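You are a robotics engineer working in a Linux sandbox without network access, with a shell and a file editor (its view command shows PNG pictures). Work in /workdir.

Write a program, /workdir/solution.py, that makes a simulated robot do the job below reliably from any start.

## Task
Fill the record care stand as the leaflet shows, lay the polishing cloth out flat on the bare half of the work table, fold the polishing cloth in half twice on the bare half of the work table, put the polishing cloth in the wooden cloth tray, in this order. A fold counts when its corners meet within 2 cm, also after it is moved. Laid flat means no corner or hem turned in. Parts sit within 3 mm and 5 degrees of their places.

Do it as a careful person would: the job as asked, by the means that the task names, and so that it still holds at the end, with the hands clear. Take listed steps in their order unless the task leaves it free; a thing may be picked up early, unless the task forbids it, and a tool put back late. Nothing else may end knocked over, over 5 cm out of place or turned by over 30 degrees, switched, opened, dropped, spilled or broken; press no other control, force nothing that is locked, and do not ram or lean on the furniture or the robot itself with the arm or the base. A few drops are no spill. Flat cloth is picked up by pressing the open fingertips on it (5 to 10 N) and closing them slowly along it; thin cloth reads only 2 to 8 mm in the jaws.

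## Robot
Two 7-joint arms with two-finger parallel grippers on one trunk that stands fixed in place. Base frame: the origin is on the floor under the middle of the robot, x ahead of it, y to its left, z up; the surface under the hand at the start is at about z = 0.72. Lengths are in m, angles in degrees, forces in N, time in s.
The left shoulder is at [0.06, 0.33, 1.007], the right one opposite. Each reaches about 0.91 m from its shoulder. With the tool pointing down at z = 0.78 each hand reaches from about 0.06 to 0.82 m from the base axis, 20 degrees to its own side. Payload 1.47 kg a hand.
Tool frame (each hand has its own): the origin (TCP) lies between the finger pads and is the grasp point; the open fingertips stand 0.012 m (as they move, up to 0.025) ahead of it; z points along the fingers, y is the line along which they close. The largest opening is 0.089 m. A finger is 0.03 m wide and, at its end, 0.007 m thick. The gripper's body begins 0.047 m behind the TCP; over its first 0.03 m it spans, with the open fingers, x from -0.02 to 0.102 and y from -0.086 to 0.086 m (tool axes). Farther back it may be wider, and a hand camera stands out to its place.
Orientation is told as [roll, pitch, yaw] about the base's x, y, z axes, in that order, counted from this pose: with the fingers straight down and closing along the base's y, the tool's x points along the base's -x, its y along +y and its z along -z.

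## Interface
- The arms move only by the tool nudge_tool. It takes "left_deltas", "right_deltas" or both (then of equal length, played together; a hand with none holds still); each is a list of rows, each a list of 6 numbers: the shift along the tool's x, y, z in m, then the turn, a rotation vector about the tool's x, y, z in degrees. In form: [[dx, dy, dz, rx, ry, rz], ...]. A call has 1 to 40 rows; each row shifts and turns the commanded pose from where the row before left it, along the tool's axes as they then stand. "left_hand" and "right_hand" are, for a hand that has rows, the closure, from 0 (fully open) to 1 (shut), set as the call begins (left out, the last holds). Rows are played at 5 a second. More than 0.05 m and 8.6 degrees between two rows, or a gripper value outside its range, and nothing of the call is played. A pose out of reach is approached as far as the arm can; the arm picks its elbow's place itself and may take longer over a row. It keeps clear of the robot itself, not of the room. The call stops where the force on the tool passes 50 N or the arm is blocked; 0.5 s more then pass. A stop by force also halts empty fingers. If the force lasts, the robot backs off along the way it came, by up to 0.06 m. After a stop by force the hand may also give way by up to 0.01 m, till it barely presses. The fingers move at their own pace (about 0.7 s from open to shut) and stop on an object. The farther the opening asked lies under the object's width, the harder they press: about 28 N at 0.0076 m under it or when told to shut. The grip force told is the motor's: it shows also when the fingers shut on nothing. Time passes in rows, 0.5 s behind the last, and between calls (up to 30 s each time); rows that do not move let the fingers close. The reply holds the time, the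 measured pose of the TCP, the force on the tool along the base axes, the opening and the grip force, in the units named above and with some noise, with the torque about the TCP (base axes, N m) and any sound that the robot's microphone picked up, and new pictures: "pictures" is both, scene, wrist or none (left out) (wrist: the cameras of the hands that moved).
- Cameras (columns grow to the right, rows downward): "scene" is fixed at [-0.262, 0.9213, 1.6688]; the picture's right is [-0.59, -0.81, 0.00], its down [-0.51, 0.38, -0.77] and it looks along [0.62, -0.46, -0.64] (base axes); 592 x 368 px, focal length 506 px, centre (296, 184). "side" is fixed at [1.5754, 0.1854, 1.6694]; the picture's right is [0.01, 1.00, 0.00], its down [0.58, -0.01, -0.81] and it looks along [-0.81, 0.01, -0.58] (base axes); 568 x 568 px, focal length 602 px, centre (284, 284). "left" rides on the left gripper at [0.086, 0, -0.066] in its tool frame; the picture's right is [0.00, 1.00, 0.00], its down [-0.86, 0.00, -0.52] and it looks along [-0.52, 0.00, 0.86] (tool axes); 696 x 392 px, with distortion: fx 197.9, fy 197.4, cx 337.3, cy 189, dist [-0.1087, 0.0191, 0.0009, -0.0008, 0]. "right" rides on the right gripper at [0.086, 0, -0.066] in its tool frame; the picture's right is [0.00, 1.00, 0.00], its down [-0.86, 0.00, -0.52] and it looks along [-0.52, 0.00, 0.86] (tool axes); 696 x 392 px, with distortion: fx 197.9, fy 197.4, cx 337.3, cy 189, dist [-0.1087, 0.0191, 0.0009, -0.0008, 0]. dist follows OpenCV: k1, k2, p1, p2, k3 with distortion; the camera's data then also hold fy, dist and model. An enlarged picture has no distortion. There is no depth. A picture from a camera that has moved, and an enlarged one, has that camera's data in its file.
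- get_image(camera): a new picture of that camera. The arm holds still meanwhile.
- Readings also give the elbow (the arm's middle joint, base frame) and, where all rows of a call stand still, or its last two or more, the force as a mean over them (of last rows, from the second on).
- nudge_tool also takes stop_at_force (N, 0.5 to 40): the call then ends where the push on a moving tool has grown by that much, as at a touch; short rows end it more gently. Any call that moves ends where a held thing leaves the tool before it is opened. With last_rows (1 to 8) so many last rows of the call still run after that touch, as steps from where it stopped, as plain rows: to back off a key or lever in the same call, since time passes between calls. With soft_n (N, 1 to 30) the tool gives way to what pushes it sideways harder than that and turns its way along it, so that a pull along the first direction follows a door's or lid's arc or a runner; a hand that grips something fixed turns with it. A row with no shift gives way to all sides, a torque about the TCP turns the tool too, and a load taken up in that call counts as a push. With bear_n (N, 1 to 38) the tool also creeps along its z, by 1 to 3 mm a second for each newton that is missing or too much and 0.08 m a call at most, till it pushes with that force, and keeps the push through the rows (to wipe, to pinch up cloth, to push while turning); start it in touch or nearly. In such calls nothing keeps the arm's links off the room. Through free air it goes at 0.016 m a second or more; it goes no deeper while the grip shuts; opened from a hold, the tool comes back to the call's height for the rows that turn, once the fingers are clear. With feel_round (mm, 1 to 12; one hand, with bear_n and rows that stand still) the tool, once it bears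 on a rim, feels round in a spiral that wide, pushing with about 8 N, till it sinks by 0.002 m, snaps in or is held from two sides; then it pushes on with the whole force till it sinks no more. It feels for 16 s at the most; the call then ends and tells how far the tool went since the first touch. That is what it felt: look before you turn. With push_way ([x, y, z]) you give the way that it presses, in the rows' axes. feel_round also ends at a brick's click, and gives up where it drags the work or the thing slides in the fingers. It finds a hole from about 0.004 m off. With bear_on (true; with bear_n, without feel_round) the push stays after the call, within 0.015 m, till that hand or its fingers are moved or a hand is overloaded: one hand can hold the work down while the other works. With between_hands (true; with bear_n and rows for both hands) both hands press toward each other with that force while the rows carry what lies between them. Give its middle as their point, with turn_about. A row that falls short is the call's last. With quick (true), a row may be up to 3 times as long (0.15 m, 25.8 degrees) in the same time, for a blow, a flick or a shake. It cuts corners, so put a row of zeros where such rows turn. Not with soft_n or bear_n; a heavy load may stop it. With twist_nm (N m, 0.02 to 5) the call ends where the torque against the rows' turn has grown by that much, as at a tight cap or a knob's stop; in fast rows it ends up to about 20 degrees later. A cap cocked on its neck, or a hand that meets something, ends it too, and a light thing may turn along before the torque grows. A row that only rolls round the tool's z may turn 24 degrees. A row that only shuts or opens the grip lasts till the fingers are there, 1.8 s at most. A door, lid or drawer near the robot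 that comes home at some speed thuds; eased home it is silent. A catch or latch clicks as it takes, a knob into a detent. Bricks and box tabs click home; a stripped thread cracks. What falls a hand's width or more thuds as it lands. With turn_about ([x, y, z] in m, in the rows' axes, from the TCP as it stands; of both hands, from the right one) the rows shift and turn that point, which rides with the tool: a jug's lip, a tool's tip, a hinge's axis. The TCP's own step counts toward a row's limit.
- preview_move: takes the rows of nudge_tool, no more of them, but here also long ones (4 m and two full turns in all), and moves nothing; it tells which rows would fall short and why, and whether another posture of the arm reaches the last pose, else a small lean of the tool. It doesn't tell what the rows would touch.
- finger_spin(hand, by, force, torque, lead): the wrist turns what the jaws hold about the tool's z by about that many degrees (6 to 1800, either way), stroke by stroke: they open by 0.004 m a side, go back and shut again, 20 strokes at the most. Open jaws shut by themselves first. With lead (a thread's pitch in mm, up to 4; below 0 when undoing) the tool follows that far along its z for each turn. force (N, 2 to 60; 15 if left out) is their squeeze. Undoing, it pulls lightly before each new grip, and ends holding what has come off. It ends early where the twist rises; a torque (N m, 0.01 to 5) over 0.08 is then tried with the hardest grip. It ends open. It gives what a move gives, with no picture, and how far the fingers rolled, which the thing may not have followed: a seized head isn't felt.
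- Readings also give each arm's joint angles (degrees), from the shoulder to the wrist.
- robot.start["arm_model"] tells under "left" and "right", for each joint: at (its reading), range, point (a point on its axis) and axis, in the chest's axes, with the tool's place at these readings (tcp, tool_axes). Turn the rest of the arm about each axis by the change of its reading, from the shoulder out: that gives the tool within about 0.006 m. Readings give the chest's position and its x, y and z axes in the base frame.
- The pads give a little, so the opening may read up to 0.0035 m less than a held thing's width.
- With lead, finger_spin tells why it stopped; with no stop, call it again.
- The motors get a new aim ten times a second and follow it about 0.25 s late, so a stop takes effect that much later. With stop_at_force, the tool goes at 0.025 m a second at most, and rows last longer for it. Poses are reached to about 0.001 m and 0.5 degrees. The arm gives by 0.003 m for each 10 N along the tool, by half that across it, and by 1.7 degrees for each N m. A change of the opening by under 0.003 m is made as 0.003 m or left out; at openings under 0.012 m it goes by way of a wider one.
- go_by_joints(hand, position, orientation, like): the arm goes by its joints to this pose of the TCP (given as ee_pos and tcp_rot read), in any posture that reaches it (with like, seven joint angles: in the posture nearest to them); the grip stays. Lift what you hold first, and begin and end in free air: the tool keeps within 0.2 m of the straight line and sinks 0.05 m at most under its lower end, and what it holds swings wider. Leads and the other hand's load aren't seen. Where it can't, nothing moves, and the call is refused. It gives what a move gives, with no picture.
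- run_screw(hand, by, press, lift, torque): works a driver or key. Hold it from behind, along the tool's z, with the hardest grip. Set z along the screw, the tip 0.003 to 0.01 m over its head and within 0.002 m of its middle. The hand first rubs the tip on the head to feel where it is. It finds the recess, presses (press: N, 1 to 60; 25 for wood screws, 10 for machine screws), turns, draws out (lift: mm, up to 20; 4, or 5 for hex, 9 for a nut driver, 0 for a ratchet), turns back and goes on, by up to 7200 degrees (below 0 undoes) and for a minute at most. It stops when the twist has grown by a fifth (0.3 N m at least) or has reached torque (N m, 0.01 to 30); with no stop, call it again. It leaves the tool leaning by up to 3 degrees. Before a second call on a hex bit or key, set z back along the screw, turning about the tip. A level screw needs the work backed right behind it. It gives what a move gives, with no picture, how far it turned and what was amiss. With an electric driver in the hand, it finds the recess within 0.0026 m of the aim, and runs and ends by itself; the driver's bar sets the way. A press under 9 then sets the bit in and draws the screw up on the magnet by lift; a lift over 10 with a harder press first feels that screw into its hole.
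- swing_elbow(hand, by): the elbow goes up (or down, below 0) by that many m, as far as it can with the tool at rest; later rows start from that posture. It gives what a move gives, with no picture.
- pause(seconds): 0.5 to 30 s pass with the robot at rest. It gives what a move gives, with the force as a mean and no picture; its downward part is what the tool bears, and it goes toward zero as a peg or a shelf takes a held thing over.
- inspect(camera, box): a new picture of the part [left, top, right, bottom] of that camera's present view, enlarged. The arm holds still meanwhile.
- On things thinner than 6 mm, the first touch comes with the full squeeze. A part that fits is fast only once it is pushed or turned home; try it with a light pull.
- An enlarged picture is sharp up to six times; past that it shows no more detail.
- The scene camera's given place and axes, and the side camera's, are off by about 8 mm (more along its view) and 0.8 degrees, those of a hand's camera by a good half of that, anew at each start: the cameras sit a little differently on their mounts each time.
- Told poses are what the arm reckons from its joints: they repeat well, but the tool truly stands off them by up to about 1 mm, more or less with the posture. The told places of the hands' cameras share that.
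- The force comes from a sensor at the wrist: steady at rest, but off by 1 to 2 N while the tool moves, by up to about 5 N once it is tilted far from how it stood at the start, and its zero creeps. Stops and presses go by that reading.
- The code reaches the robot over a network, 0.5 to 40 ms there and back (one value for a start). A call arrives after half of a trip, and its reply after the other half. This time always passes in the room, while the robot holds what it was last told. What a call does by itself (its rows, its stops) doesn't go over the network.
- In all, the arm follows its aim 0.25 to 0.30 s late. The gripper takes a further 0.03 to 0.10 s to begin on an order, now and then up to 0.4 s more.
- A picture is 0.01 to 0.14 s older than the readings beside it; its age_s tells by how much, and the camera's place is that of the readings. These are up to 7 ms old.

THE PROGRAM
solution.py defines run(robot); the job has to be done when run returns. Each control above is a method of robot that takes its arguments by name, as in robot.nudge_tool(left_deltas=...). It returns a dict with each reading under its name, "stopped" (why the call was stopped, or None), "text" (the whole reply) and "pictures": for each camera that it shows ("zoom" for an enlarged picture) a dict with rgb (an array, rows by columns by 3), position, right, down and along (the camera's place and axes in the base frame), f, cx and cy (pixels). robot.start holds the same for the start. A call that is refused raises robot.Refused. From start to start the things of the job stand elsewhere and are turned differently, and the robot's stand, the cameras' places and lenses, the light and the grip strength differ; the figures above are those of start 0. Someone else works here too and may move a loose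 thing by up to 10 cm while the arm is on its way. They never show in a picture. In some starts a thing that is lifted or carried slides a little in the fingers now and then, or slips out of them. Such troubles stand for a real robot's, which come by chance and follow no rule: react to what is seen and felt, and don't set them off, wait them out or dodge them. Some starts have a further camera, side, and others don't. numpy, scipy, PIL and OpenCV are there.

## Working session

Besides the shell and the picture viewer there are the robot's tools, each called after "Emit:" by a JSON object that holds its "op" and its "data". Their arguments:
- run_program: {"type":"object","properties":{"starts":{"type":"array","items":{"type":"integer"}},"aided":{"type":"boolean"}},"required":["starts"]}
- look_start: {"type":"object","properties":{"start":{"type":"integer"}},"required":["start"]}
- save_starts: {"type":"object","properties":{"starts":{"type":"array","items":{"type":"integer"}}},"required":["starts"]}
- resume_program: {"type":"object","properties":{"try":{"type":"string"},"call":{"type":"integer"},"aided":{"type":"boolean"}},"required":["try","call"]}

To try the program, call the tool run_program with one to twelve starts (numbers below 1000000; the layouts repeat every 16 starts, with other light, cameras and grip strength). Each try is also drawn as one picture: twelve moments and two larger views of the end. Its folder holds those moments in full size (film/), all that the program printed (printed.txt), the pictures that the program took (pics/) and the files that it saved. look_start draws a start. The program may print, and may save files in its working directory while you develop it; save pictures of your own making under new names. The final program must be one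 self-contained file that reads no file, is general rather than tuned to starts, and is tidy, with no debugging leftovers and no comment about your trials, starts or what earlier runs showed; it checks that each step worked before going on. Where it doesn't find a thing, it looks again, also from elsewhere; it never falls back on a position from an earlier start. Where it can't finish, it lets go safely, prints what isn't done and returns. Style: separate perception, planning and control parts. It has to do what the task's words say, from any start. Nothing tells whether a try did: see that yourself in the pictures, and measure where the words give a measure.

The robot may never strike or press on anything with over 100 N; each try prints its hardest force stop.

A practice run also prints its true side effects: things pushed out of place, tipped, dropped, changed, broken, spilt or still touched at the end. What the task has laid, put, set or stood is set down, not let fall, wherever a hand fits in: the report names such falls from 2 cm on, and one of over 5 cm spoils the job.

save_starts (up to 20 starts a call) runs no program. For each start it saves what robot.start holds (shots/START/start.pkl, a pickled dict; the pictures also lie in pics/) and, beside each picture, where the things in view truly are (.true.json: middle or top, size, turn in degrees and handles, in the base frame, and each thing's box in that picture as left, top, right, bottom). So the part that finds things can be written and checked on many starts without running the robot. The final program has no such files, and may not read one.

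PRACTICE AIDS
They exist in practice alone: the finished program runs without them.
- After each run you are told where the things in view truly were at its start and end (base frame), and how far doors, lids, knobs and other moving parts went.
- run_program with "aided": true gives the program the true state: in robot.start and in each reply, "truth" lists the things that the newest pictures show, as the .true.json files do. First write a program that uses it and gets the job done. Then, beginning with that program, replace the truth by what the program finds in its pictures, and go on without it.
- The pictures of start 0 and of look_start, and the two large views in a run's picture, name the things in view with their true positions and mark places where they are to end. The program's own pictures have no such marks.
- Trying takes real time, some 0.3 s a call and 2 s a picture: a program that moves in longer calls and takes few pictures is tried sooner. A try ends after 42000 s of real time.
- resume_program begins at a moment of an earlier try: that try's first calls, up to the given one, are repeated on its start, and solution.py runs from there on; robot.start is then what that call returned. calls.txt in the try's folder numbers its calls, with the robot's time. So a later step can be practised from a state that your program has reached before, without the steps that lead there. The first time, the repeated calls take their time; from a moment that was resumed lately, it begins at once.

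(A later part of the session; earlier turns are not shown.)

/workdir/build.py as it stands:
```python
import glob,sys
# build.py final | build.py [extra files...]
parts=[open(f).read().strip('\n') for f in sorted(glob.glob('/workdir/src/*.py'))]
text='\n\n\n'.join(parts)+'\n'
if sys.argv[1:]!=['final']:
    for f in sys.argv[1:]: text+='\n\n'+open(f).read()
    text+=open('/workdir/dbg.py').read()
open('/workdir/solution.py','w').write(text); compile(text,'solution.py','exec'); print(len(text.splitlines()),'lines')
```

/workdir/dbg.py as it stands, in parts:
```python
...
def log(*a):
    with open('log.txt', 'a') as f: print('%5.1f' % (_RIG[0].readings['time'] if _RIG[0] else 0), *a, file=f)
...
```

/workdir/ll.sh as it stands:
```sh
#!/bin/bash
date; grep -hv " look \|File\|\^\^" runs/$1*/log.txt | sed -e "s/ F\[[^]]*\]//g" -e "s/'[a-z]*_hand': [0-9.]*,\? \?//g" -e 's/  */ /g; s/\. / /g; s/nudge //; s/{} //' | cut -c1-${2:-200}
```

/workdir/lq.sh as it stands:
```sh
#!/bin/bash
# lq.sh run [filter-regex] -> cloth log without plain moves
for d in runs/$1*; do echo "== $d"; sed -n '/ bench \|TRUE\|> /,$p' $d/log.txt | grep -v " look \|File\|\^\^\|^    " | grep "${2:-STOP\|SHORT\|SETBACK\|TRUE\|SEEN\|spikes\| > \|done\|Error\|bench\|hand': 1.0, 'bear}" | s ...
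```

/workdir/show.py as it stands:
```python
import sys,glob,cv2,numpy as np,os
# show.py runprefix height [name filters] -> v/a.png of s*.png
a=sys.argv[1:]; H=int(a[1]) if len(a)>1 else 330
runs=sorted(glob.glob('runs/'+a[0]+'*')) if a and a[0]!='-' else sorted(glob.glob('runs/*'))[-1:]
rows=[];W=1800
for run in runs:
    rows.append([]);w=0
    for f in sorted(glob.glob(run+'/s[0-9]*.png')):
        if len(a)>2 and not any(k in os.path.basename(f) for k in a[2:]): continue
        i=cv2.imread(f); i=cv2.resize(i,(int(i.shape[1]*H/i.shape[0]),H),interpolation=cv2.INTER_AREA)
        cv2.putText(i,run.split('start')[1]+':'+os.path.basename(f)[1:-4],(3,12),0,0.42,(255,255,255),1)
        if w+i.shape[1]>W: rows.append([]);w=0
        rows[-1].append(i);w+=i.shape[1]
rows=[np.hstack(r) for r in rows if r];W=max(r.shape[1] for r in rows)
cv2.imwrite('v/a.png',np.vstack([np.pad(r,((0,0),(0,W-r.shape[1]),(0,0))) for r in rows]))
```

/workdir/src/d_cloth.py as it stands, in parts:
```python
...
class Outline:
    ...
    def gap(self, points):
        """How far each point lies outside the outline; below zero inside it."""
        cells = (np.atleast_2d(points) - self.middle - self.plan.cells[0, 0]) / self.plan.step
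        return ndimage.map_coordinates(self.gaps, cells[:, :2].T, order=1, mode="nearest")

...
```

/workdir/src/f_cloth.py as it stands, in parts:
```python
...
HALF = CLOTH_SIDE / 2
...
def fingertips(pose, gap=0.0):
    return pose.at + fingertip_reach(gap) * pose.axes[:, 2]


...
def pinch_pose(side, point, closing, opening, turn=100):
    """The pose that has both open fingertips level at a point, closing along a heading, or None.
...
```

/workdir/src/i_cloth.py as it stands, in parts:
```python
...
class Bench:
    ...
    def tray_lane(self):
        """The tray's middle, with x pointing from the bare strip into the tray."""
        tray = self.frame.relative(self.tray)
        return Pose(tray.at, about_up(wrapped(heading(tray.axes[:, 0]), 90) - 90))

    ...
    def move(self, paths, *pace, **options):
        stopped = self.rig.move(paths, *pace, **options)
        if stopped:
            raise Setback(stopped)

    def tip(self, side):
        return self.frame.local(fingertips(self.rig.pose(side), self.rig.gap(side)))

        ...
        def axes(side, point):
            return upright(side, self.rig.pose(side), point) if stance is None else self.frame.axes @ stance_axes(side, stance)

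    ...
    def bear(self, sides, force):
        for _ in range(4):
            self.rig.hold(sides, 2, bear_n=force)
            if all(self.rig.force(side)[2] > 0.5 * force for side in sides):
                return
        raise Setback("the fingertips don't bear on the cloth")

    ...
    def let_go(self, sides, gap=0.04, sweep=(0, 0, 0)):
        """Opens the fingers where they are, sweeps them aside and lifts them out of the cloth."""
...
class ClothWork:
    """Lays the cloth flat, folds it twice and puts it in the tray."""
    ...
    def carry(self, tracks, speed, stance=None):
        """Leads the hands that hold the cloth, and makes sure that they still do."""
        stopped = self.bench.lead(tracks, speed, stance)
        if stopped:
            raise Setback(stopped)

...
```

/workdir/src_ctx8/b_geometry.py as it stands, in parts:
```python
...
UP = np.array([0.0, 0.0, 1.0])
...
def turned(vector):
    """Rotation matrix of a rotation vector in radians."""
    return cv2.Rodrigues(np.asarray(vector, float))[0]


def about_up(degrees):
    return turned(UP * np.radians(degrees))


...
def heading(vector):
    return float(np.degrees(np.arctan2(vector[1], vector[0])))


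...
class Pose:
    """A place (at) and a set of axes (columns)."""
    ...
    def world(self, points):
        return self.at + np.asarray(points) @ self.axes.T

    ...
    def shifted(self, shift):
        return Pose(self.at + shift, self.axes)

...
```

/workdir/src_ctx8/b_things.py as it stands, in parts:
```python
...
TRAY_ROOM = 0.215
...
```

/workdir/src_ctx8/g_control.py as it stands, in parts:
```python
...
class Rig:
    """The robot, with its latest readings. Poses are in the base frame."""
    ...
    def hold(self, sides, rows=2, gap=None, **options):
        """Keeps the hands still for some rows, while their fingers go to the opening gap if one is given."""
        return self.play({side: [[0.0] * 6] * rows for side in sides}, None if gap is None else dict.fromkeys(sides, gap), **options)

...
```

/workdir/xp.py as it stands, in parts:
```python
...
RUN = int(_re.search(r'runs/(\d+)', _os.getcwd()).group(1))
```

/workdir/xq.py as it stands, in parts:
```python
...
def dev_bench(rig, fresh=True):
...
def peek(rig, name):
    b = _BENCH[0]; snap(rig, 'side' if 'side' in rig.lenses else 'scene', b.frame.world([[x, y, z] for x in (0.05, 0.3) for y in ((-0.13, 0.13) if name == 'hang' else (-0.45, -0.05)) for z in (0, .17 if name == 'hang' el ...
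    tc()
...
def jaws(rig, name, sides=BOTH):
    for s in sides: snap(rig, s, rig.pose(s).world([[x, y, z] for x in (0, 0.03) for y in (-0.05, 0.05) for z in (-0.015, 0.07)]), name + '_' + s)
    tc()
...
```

Emit:
{"op": "resume_program", "data": {"try": "047_start8", "call": 110, "aided": true}}

```text
start 8: the program ran to its end; ended at 357 s after 65 calls; force stops 0; side effects: none; picture: runs/078_start8/film.png
truly, at the start (base frame, m): record wash bottle middle [0.53, 0.565, 0.8], turned -90.0 degrees; stylus fluid vial middle [0.45, 0.385, 0.78], turned -90.0 degrees; record weight middle [0.525, 0.48, 0.766], turned -90.0 degrees; single adaptor middle [0.448, 0.446, 0.754], turned -90.0 degrees; velvet record brush middle [0.447, 0.546, 0.763], turned -86.0 degrees; bubble level middle [0.52, 0.395, 0.757], turned -90.0 degrees; polishing cloth middle [0.554, 0.185, 0.742], its own corners [[0.574, 0.163, 0.721], [0.636, 0.118, 0.725], [0.55, 0.224, 0.721], [0.448, 0.206, 0.721]], 21% lying open; bare half of the work table top [0.65, 0.41, 0.72], turned -90.0 degrees; tray top [0.509, -0.18, 0.725], turned -92.0 degrees; wooden cloth tray middle [0.509, -0.18, 0.731], turned -92.0 degrees; cream care board middle [0.565, 0.48, 0.734], turned -90.0 degrees
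truly, at the end (base frame, m): record wash bottle middle [0.53, 0.565, 0.8], turned -90.0 degrees; stylus fluid vial middle [0.45, 0.385, 0.78], turned -90.0 degrees; record weight middle [0.525, 0.48, 0.766], turned -90.0 degrees; single adaptor middle [0.448, 0.446, 0.754], turned -90.0 degrees; velvet record brush middle [0.447, 0.546, 0.763], turned -86.0 degrees; bubble level middle [0.52, 0.395, 0.757], turned -90.0 degrees; polishing cloth middle [0.519, -0.18, 0.728], its own corners [[0.597, -0.119, 0.729], [0.589, -0.102, 0.726], [0.591, -0.101, 0.727], [0.59, -0.102, 0.734]], 27% lying open; bare half of the work table top [0.65, 0.41, 0.72], turned -90.0 degrees; tray top [0.509, -0.18, 0.725], turned -92.0 degrees; wooden cloth tray middle [0.509, -0.18, 0.731], turned -92.0 degrees
truly, parts that move: badge die slide slides from 0 (shut) to 100 (open) mm: 0 at the start, 0 to 0 on the way, 0 at the end; badge press plunger slides from 0 (shut) to 31 (open) mm: -0 at the start, -0 to -0 on the way, -0 at the end
```

```bash
cd /workdir && ./lq.sh 078 "STOP\|SHORT\|SETBACK\|TRUE\|SEEN\| > \|done\|Error\|GAPS\|DISAG"; python show.py 078 300
```

```text
== runs/078_start8
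236.6 TRUE [[22, 49, 6], [331, 67, 2], [332, 68, 1], [21, 50, 1]] open 0.51 top 7 sides [ 5 309 2 311] MEET 311
236.6 > fold_second
246.2 DISAGREE 0.0 cm2
262.5 GAPS ridge [46.3, 2.8]
278.0 GAPS pinched [4.8, 2.8]
278.0 TRUE [[59, 60, 5], [300, 69, 2], [303, 70, 1], [58, 60, 1]] open 0.41 top 33 sides [ 4 241 3 245] MEET 245
282.0 GAPS hang [4.8, 2.8]
282.0 TRUE [[-54, 51, 23], [-38, 48, 18], [-41, 53, 18], [-51, 51, 21]] open 0.05 top 181 sides [ 4 17 6 11] MEET 17
307.0 SEEN f2 area 0.26 [ 99.4 -17 ] -2.1 sides [-3 -4 -3 -2] [ 0 2 -0 0] corners [-0 2 -0 3] excess [4.2 2.9]
307.0 TRUE [[27, 63, 8], [26, 60, 1], [25, 63, 2], [26, 63, 4]] open 0.25 top 13 sides [4 8 3 2] MEET 8
307.0 > shift
326.6 SEEN f2 area 0.26 [ 152.8 -103.2] -90.9 sides [-5 -4 -3 -3] [ 1 -0 -0 -0] corners [0 3 0 3] excess [5 3.2]
326.6 TRUE [[233, -29, 8], [230, -27, 1], [233, -26, 2], [233, -27, 4]] open 0.27 top 12 sides [4 8 3 2] MEET 8
326.6 > put_away
333.5 DISAGREE 0.0 cm2
340.6 GAPS taken [0.0, 12.0]
340.6 TRUE [[232, -45, 7], [230, -39, 1], [233, -39, 2], [233, -40, 5]] open 0.24 top 20 sides [5 9 3 3] MEET 9
343.6 GAPS rim [0.0, 11.6]
343.6 TRUE [[221, -138, 8], [218, -124, 1], [221, -123, 2], [220, -125, 10]] open 0.23 top 72 sides [13 16 3 8] MEET 16
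347.0 GAPS in [0.0, 11.6]
347.0 TRUE [[228, -266, 10], [220, -248, 6], [222, -247, 7], [221, -249, 14]] open 0.26 top 28 sides [19 20 2 7] MEET 20
356.2 SEEN f2 area 0.21 [ 147.5 -328.3] -89.4 sides [-2 -7 -6 -5] [-0 46 50 0] corners [-0 61 1 6] excess [-22.1 5.8]
356.2 TRUE [[228, -265, 9], [220, -248, 6], [222, -247, 7], [221, -248, 14]] open 0.27 top 26 sides [19 19 2 7] MEET 19
356.2 TRUE [[228, -265, 9], [220, -248, 6], [222, -247, 7], [221, -248, 14]] open 0.27 top 26 sides [19 19 2 7] MEET 19
356.2 done real 1206
```

View /workdir/v/a.png

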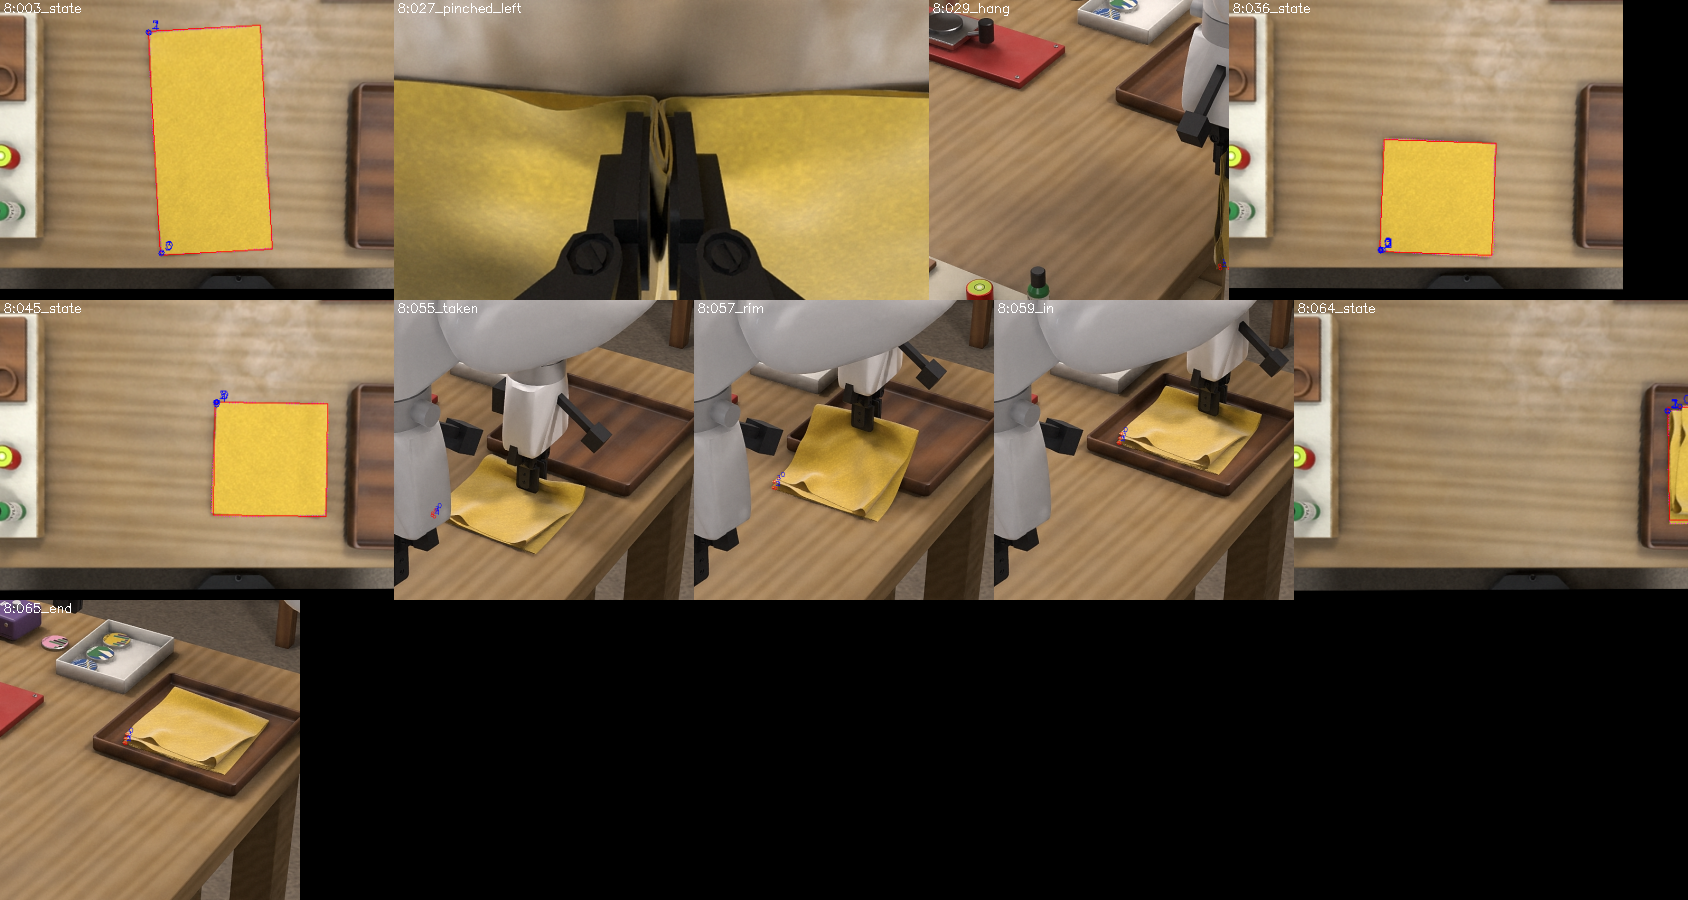

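```bash
cd /workdir; grep -n "" runs/078_start8/calls.txt | sed -n '148,162p' | cut -c1-150; ./ll.sh 078 150 | sed -n '/put_away/,/GAPS taken/p'
```

```text
148:148 314.1 s nudge_tool
149:149 315.9 s nudge_tool
150:150 316.8 s nudge_tool
151:151 320.4 s nudge_tool
152:152 321.7 s nudge_tool
153:153 322.7 s nudge_tool
154:154 326.6 s nudge_tool
155:155 326.7 s inspect
156:156 330.2 s nudge_tool
157:157 333.5 s nudge_tool
158:158 333.6 s inspect
159:159 334.4 s nudge_tool
160:160 336.2 s nudge_tool
161:161 337.1 s nudge_tool
162:162 338.1 s nudge_tool
326.6 > put_away
330.2 #46 14 l [ 340.4 580.3 1049 ] [ 0.3 0.3 79.9] gap 0.0 g23 
333.5 #47 14 r [522.6 -24.9 775.9] [-0.4 0 -1.4] gap 49.6 g0 
333.5 DISAGREE 0.0 cm2
334.4 #49 1 r [522.2 -24.3 772.8] [ 0.1 -0.1 -1 ] gap 50.0 g0 
336.2 #50 6 r [521 -22.7 753 ] [ 0.1 -0.1 -1 ] gap 50.0 g0 
337.1 #51 2 {'bear_n': 4} r [521.3 -22.3 749.8] [ 0.1 -0.1 -1 ] gap 50.0 g0 
338.1 #52 2 {'bear_n': 4} r [521.2 -22.3 745.9] [ 0.1 -0.1 -1 ] gap 50.0 g0 
339.0 #53 2 {'bear_n': 4} r [521.5 -22.3 745 ] [ 0.3 -0.2 -0.9] gap 50.0 g0 
340.6 #54 3 {'bear_n': 4} r [522.4 -21.8 747.4] [ 0.5 0 -1.3] gap 12.0 g27 
340.6 GAPS taken [0.0, 12.0]
```

```bash
cd /workdir && cat > e1.py <<'E'
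def take(c, d, opening, force, roll):
    b, rig = c.bench, c.rig
    packet = Pose([0.1528, -0.1032, 0], about_up(-90.9)); way = packet.axes[:, 0]
    pose = pinch_pose("right", b.frame.world(packet.world([HALF / 2 - d + opening / 2, 0, 0.002])), heading(b.frame.axes @ way), opening, 30)
    hinge = np.cross(UP, b.frame.axes @ way); tip = fingertips(pose, opening); R = turned(hinge * np.radians(roll))
    pose = Pose(tip + R @ (pose.at - tip), R @ pose.axes)
    b.move({'right': [pose.shifted(UP * 0.008), pose.shifted(UP * 0.003)]}, 0.05, {'right': opening})
    b.bear(['right'], force); b.holding.add('right'); jaws(rig, 'bear', ['right'])
    rig.hold(['right'], 2, opening - 0.012, bear_n=force); jaws(rig, 'half', ['right'])
    rig.hold(['right'], 2, 0.0, bear_n=force); jaws(rig, 'shut', ['right']); log('  GAPS', rig.gap('right') * 1000, b.tip('right') * 1000)
    tray = b.tray_lane(); rim, end = -TRAY_ROOM / 2, HALF - TRAY_ROOM / 2 + 0.012
    c.carry({"right": [b.tip("right") + 0.012 * way + UP * 0.025, *tray.world([[rim - 0.015, 0, 0.045], [rim + 0.03, 0, 0.045]])]}, 0.08)
    c.peek('rim'); jaws(rig, 'rim', ['right'])
    c.carry({"right": tray.world([[0, 0, 0.03], [end, 0, 0.018], [end + 0.003, 0, 0.012]])}, 0.08); log('  GAPS', rig.gap('right') * 1000, b.tip('right') * 1000)
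    b.let_go(['right'], 0.024); c.peek('end')
def run(robot):
    rig = Rig(robot); b = dev_bench(rig, False); c = ClothWork(rig, b)
    take(c, *{79: (0.023, 0.032, 5, 4), 80: (0.029, 0.038, 8, 4)}[RUN])
E
python build.py xp.py xq.py e1.py
```

```text
2148 lines
```

Emit:
{"op": "resume_program", "data": {"try": "078_start8", "call": 160, "aided": true}}

```text
start 8: the program ran to its end; ended at 352 s after 15 calls; force stops 0; side effects: none; picture: runs/079_start8/film.png
truly, at the start (base frame, m): record wash bottle middle [0.53, 0.565, 0.8], turned -90.0 degrees; stylus fluid vial middle [0.45, 0.385, 0.78], turned -90.0 degrees; record weight middle [0.525, 0.48, 0.766], turned -90.0 degrees; single adaptor middle [0.448, 0.446, 0.754], turned -90.0 degrees; velvet record brush middle [0.447, 0.546, 0.763], turned -86.0 degrees; bubble level middle [0.52, 0.395, 0.757], turned -90.0 degrees; polishing cloth middle [0.554, 0.185, 0.742], its own corners [[0.574, 0.163, 0.721], [0.636, 0.118, 0.725], [0.55, 0.224, 0.721], [0.448, 0.206, 0.721]], 21% lying open; bare half of the work table top [0.65, 0.41, 0.72], turned -90.0 degrees; tray top [0.509, -0.18, 0.725], turned -92.0 degrees; wooden cloth tray middle [0.509, -0.18, 0.731], turned -92.0 degrees; cream care board middle [0.565, 0.48, 0.734], turned -90.0 degrees
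truly, at the end (base frame, m): record wash bottle middle [0.53, 0.565, 0.8], turned -90.0 degrees; stylus fluid vial middle [0.45, 0.385, 0.78], turned -90.0 degrees; record weight middle [0.525, 0.48, 0.766], turned -90.0 degrees; single adaptor middle [0.448, 0.446, 0.754], turned -90.0 degrees; velvet record brush middle [0.447, 0.546, 0.763], turned -86.0 degrees; bubble level middle [0.52, 0.395, 0.757], turned -90.0 degrees; polishing cloth middle [0.519, -0.181, 0.728], its own corners [[0.596, -0.11, 0.732], [0.593, -0.109, 0.726], [0.596, -0.109, 0.727], [0.596, -0.109, 0.729]], 27% lying open; bare half of the work table top [0.65, 0.41, 0.72], turned -90.0 degrees; tray top [0.509, -0.18, 0.725], turned -92.0 degrees; wooden cloth tray middle [0.509, -0.18, 0.731], turned -92.0 degrees; badge tray middle [0.72, -0.31, 0.732], turned -90.0 degrees; pin badge middle [0.748, -0.259, 0.727], turned -97.0 degrees; pin badge middle [0.747, -0.31, 0.727], turned -96.0 degrees; pin badge middle [0.748, -0.361, 0.727], turned -82.0 degrees; pin badge middle [0.83, -0.31, 0.723], turned -90.0 degrees; cream care board middle [0.565, 0.48, 0.734], turned -90.0 degrees
truly, parts that move: badge die slide slides from 0 (shut) to 100 (open) mm: 0 at the start, 0 to 0 on the way, 0 at the end; badge press plunger slides from 0 (shut) to 31 (open) mm: -0 at the start, -0 to -0 on the way, -0 at the end
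```

```bash
cd /workdir; ./lq.sh 079 "STOP\|SHORT\|SETBACK\|TRUE\|SEEN\| > \|done\|Error\|GAPS\|DISAG"; python show.py 079 250
```

```text
== runs/079_start8
339.8 TRUE [[233, -29, 8], [230, -27, 1], [233, -26, 2], [233, -27, 4]] open 0.26 top 15 sides [4 8 3 2] MEET 8
341.1 TRUE [[232, -32, 8], [229, -30, 1], [232, -29, 2], [233, -31, 4]] open 0.26 top 15 sides [4 8 3 3] MEET 8
342.4 TRUE [[231, -37, 8], [229, -35, 1], [231, -35, 2], [232, -36, 4]] open 0.25 top 19 sides [4 8 2 2] MEET 8
342.4 GAPS 3.2 [ 152.8 -173.8 1.9]
345.3 GAPS rim [0.0, 3.2]
345.3 TRUE [[226, -122, 7], [223, -120, 1], [226, -120, 2], [226, -121, 3]] open 0.23 top 57 sides [4 7 3 1] MEET 7
345.3 TRUE [[226, -122, 7], [223, -120, 1], [226, -120, 2], [226, -121, 3]] open 0.23 top 57 sides [4 7 3 1] MEET 7
348.7 GAPS 3.2 [ 144.6 -392.8 13.1]
351.6 GAPS end [0.0, 23.9]
351.6 TRUE [[227, -256, 12], [224, -255, 6], [227, -255, 7], [227, -255, 9]] open 0.27 top 20 sides [3 7 3 2] MEET 7
351.6 done real 1176
```

View /workdir/v/a.png

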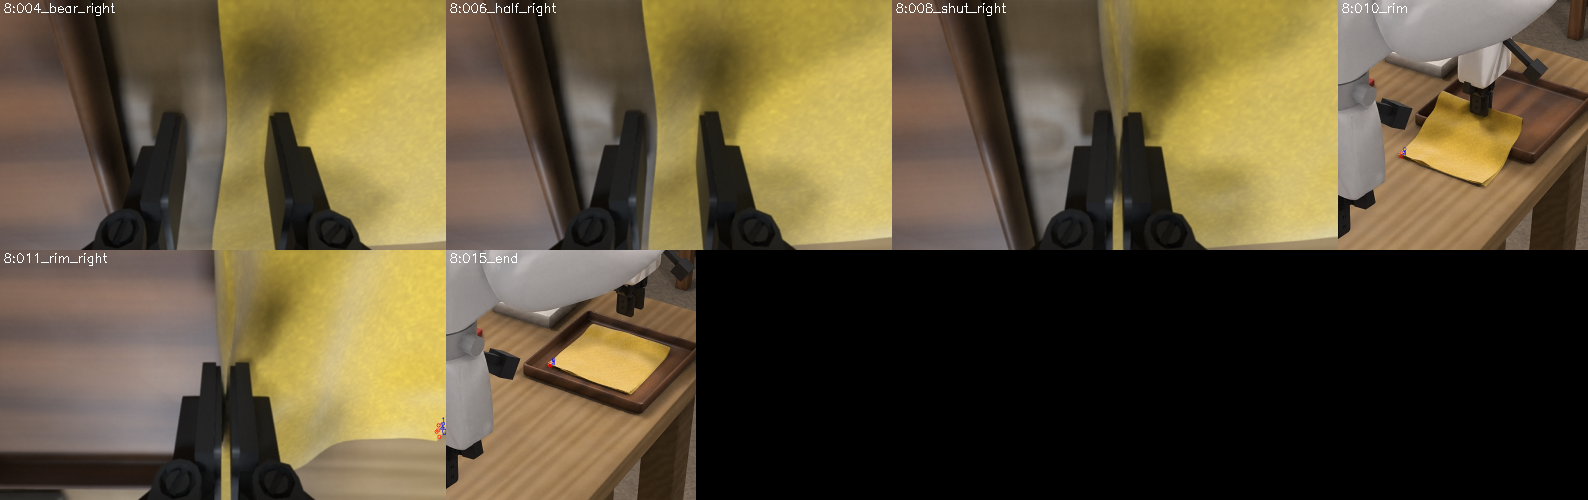

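```bash
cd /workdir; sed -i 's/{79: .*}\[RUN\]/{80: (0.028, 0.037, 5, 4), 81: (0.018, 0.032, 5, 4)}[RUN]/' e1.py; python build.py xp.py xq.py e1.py
```

```text
2148 lines
```

Emit:
{"op": "resume_program", "data": {"try": "078_start8", "call": 160, "aided": true}}

```text
start 8: the program ran to its end; ended at 352 s after 15 calls; force stops 0; side effects: none; picture: runs/080_start8/film.png
truly, at the start (base frame, m): record wash bottle middle [0.53, 0.565, 0.8], turned -90.0 degrees; stylus fluid vial middle [0.45, 0.385, 0.78], turned -90.0 degrees; record weight middle [0.525, 0.48, 0.766], turned -90.0 degrees; single adaptor middle [0.448, 0.446, 0.754], turned -90.0 degrees; velvet record brush middle [0.447, 0.546, 0.763], turned -86.0 degrees; bubble level middle [0.52, 0.395, 0.757], turned -90.0 degrees; polishing cloth middle [0.554, 0.185, 0.742], its own corners [[0.574, 0.163, 0.721], [0.636, 0.118, 0.725], [0.55, 0.224, 0.721], [0.448, 0.206, 0.721]], 21% lying open; bare half of the work table top [0.65, 0.41, 0.72], turned -90.0 degrees; tray top [0.509, -0.18, 0.725], turned -92.0 degrees; wooden cloth tray middle [0.509, -0.18, 0.731], turned -92.0 degrees; cream care board middle [0.565, 0.48, 0.734], turned -90.0 degrees
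truly, at the end (base frame, m): record wash bottle middle [0.53, 0.565, 0.8], turned -90.0 degrees; stylus fluid vial middle [0.45, 0.385, 0.78], turned -90.0 degrees; record weight middle [0.525, 0.48, 0.766], turned -90.0 degrees; single adaptor middle [0.448, 0.446, 0.754], turned -90.0 degrees; velvet record brush middle [0.447, 0.546, 0.763], turned -86.0 degrees; bubble level middle [0.52, 0.395, 0.757], turned -90.0 degrees; polishing cloth middle [0.521, -0.181, 0.727], its own corners [[0.598, -0.11, 0.732], [0.595, -0.11, 0.726], [0.598, -0.11, 0.727], [0.598, -0.11, 0.728]], 26% lying open; bare half of the work table top [0.65, 0.41, 0.72], turned -90.0 degrees; tray top [0.509, -0.18, 0.725], turned -92.0 degrees; wooden cloth tray middle [0.509, -0.18, 0.731], turned -92.0 degrees; badge tray middle [0.72, -0.31, 0.732], turned -90.0 degrees; pin badge middle [0.748, -0.259, 0.727], turned -97.0 degrees; pin badge middle [0.747, -0.31, 0.727], turned -96.0 degrees; pin badge middle [0.748, -0.361, 0.727], turned -82.0 degrees; pin badge middle [0.83, -0.31, 0.723], turned -90.0 degrees; cream care board middle [0.565, 0.48, 0.734], turned -90.0 degrees
truly, parts that move: badge die slide slides from 0 (shut) to 100 (open) mm: 0 at the start, 0 to 0 on the way, 0 at the end; fuzz pedal foot switch slides from 0 (shut) to 3 (open) mm: -0 at the start, -0 to -0 on the way, -0 at the end
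```

Emit:
{"op": "resume_program", "data": {"try": "078_start8", "call": 160, "aided": true}}

```text
start 8: the program ran to its end; ended at 351 s after 15 calls; force stops 0; side effects: none; picture: runs/081_start8/film.png
truly, at the start (base frame, m): record wash bottle middle [0.53, 0.565, 0.8], turned -90.0 degrees; stylus fluid vial middle [0.45, 0.385, 0.78], turned -90.0 degrees; record weight middle [0.525, 0.48, 0.766], turned -90.0 degrees; single adaptor middle [0.448, 0.446, 0.754], turned -90.0 degrees; velvet record brush middle [0.447, 0.546, 0.763], turned -86.0 degrees; bubble level middle [0.52, 0.395, 0.757], turned -90.0 degrees; polishing cloth middle [0.554, 0.185, 0.742], its own corners [[0.574, 0.163, 0.721], [0.636, 0.118, 0.725], [0.55, 0.224, 0.721], [0.448, 0.206, 0.721]], 21% lying open; bare half of the work table top [0.65, 0.41, 0.72], turned -90.0 degrees; tray top [0.509, -0.18, 0.725], turned -92.0 degrees; wooden cloth tray middle [0.509, -0.18, 0.731], turned -92.0 degrees; cream care board middle [0.565, 0.48, 0.734], turned -90.0 degrees
truly, at the end (base frame, m): record wash bottle middle [0.53, 0.565, 0.8], turned -90.0 degrees; stylus fluid vial middle [0.45, 0.385, 0.78], turned -90.0 degrees; record weight middle [0.525, 0.48, 0.766], turned -90.0 degrees; single adaptor middle [0.448, 0.446, 0.754], turned -90.0 degrees; velvet record brush middle [0.447, 0.546, 0.763], turned -86.0 degrees; bubble level middle [0.52, 0.395, 0.757], turned -90.0 degrees; polishing cloth middle [0.519, -0.181, 0.728], its own corners [[0.597, -0.111, 0.732], [0.594, -0.11, 0.726], [0.596, -0.11, 0.727], [0.597, -0.11, 0.728]], 26% lying open; bare half of the work table top [0.65, 0.41, 0.72], turned -90.0 degrees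; tray top [0.509, -0.18, 0.725], turned -92.0 degrees; wooden cloth tray middle [0.509, -0.18, 0.731], turned -92.0 degrees; badge tray middle [0.72, -0.31, 0.732], turned -90.0 degrees; pin badge middle [0.748, -0.259, 0.727], turned -97.0 degrees; pin badge middle [0.747, -0.31, 0.727], turned -96.0 degrees; pin badge middle [0.748, -0.361, 0.727], turned -82.0 degrees; pin badge middle [0.83, -0.31, 0.723], turned -90.0 degrees; cream care board middle [0.565, 0.48, 0.734], turned -90.0 degrees
truly, parts that move: badge die slide slides from 0 (shut) to 100 (open) mm: 0 at the start, 0 to 0 on the way, 0 at the end
```

```bash
cd /workdir; for r in 080 081; do ./lq.sh $r "STOP\|SHORT\|SETBACK\|TRUE\|SEEN\| > \|done\|Error\|GAPS\|DISAG" | tail -n 8 | grep -v "^34[45].*TRUE"; done; python show.py '08[01]' 200
```

```text
342.5 GAPS 3.2 [ 152.6 -171.1 1.9]
345.3 GAPS rim [0.0, 3.2]
348.7 GAPS 3.2 [ 145.7 -392.4 11.5]
351.6 GAPS end [0.0, 23.9]
351.6 TRUE [[229, -256, 12], [226, -256, 6], [229, -256, 7], [229, -256, 8]] open 0.26 top 20 sides [4 7 3 1] MEET 7
351.6 done real 272
342.4 GAPS 3.2 [ 152.9 -178.6 2.2]
345.1 GAPS rim [0.0, 3.2]
348.5 GAPS 3.2 [ 143.8 -393.2 11.8]
351.4 GAPS end [0.0, 23.9]
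351.4 TRUE [[228, -257, 12], [225, -256, 6], [227, -256, 7], [228, -256, 8]] open 0.26 top 19 sides [4 7 2 1] MEET 7
351.4 done real 207
```

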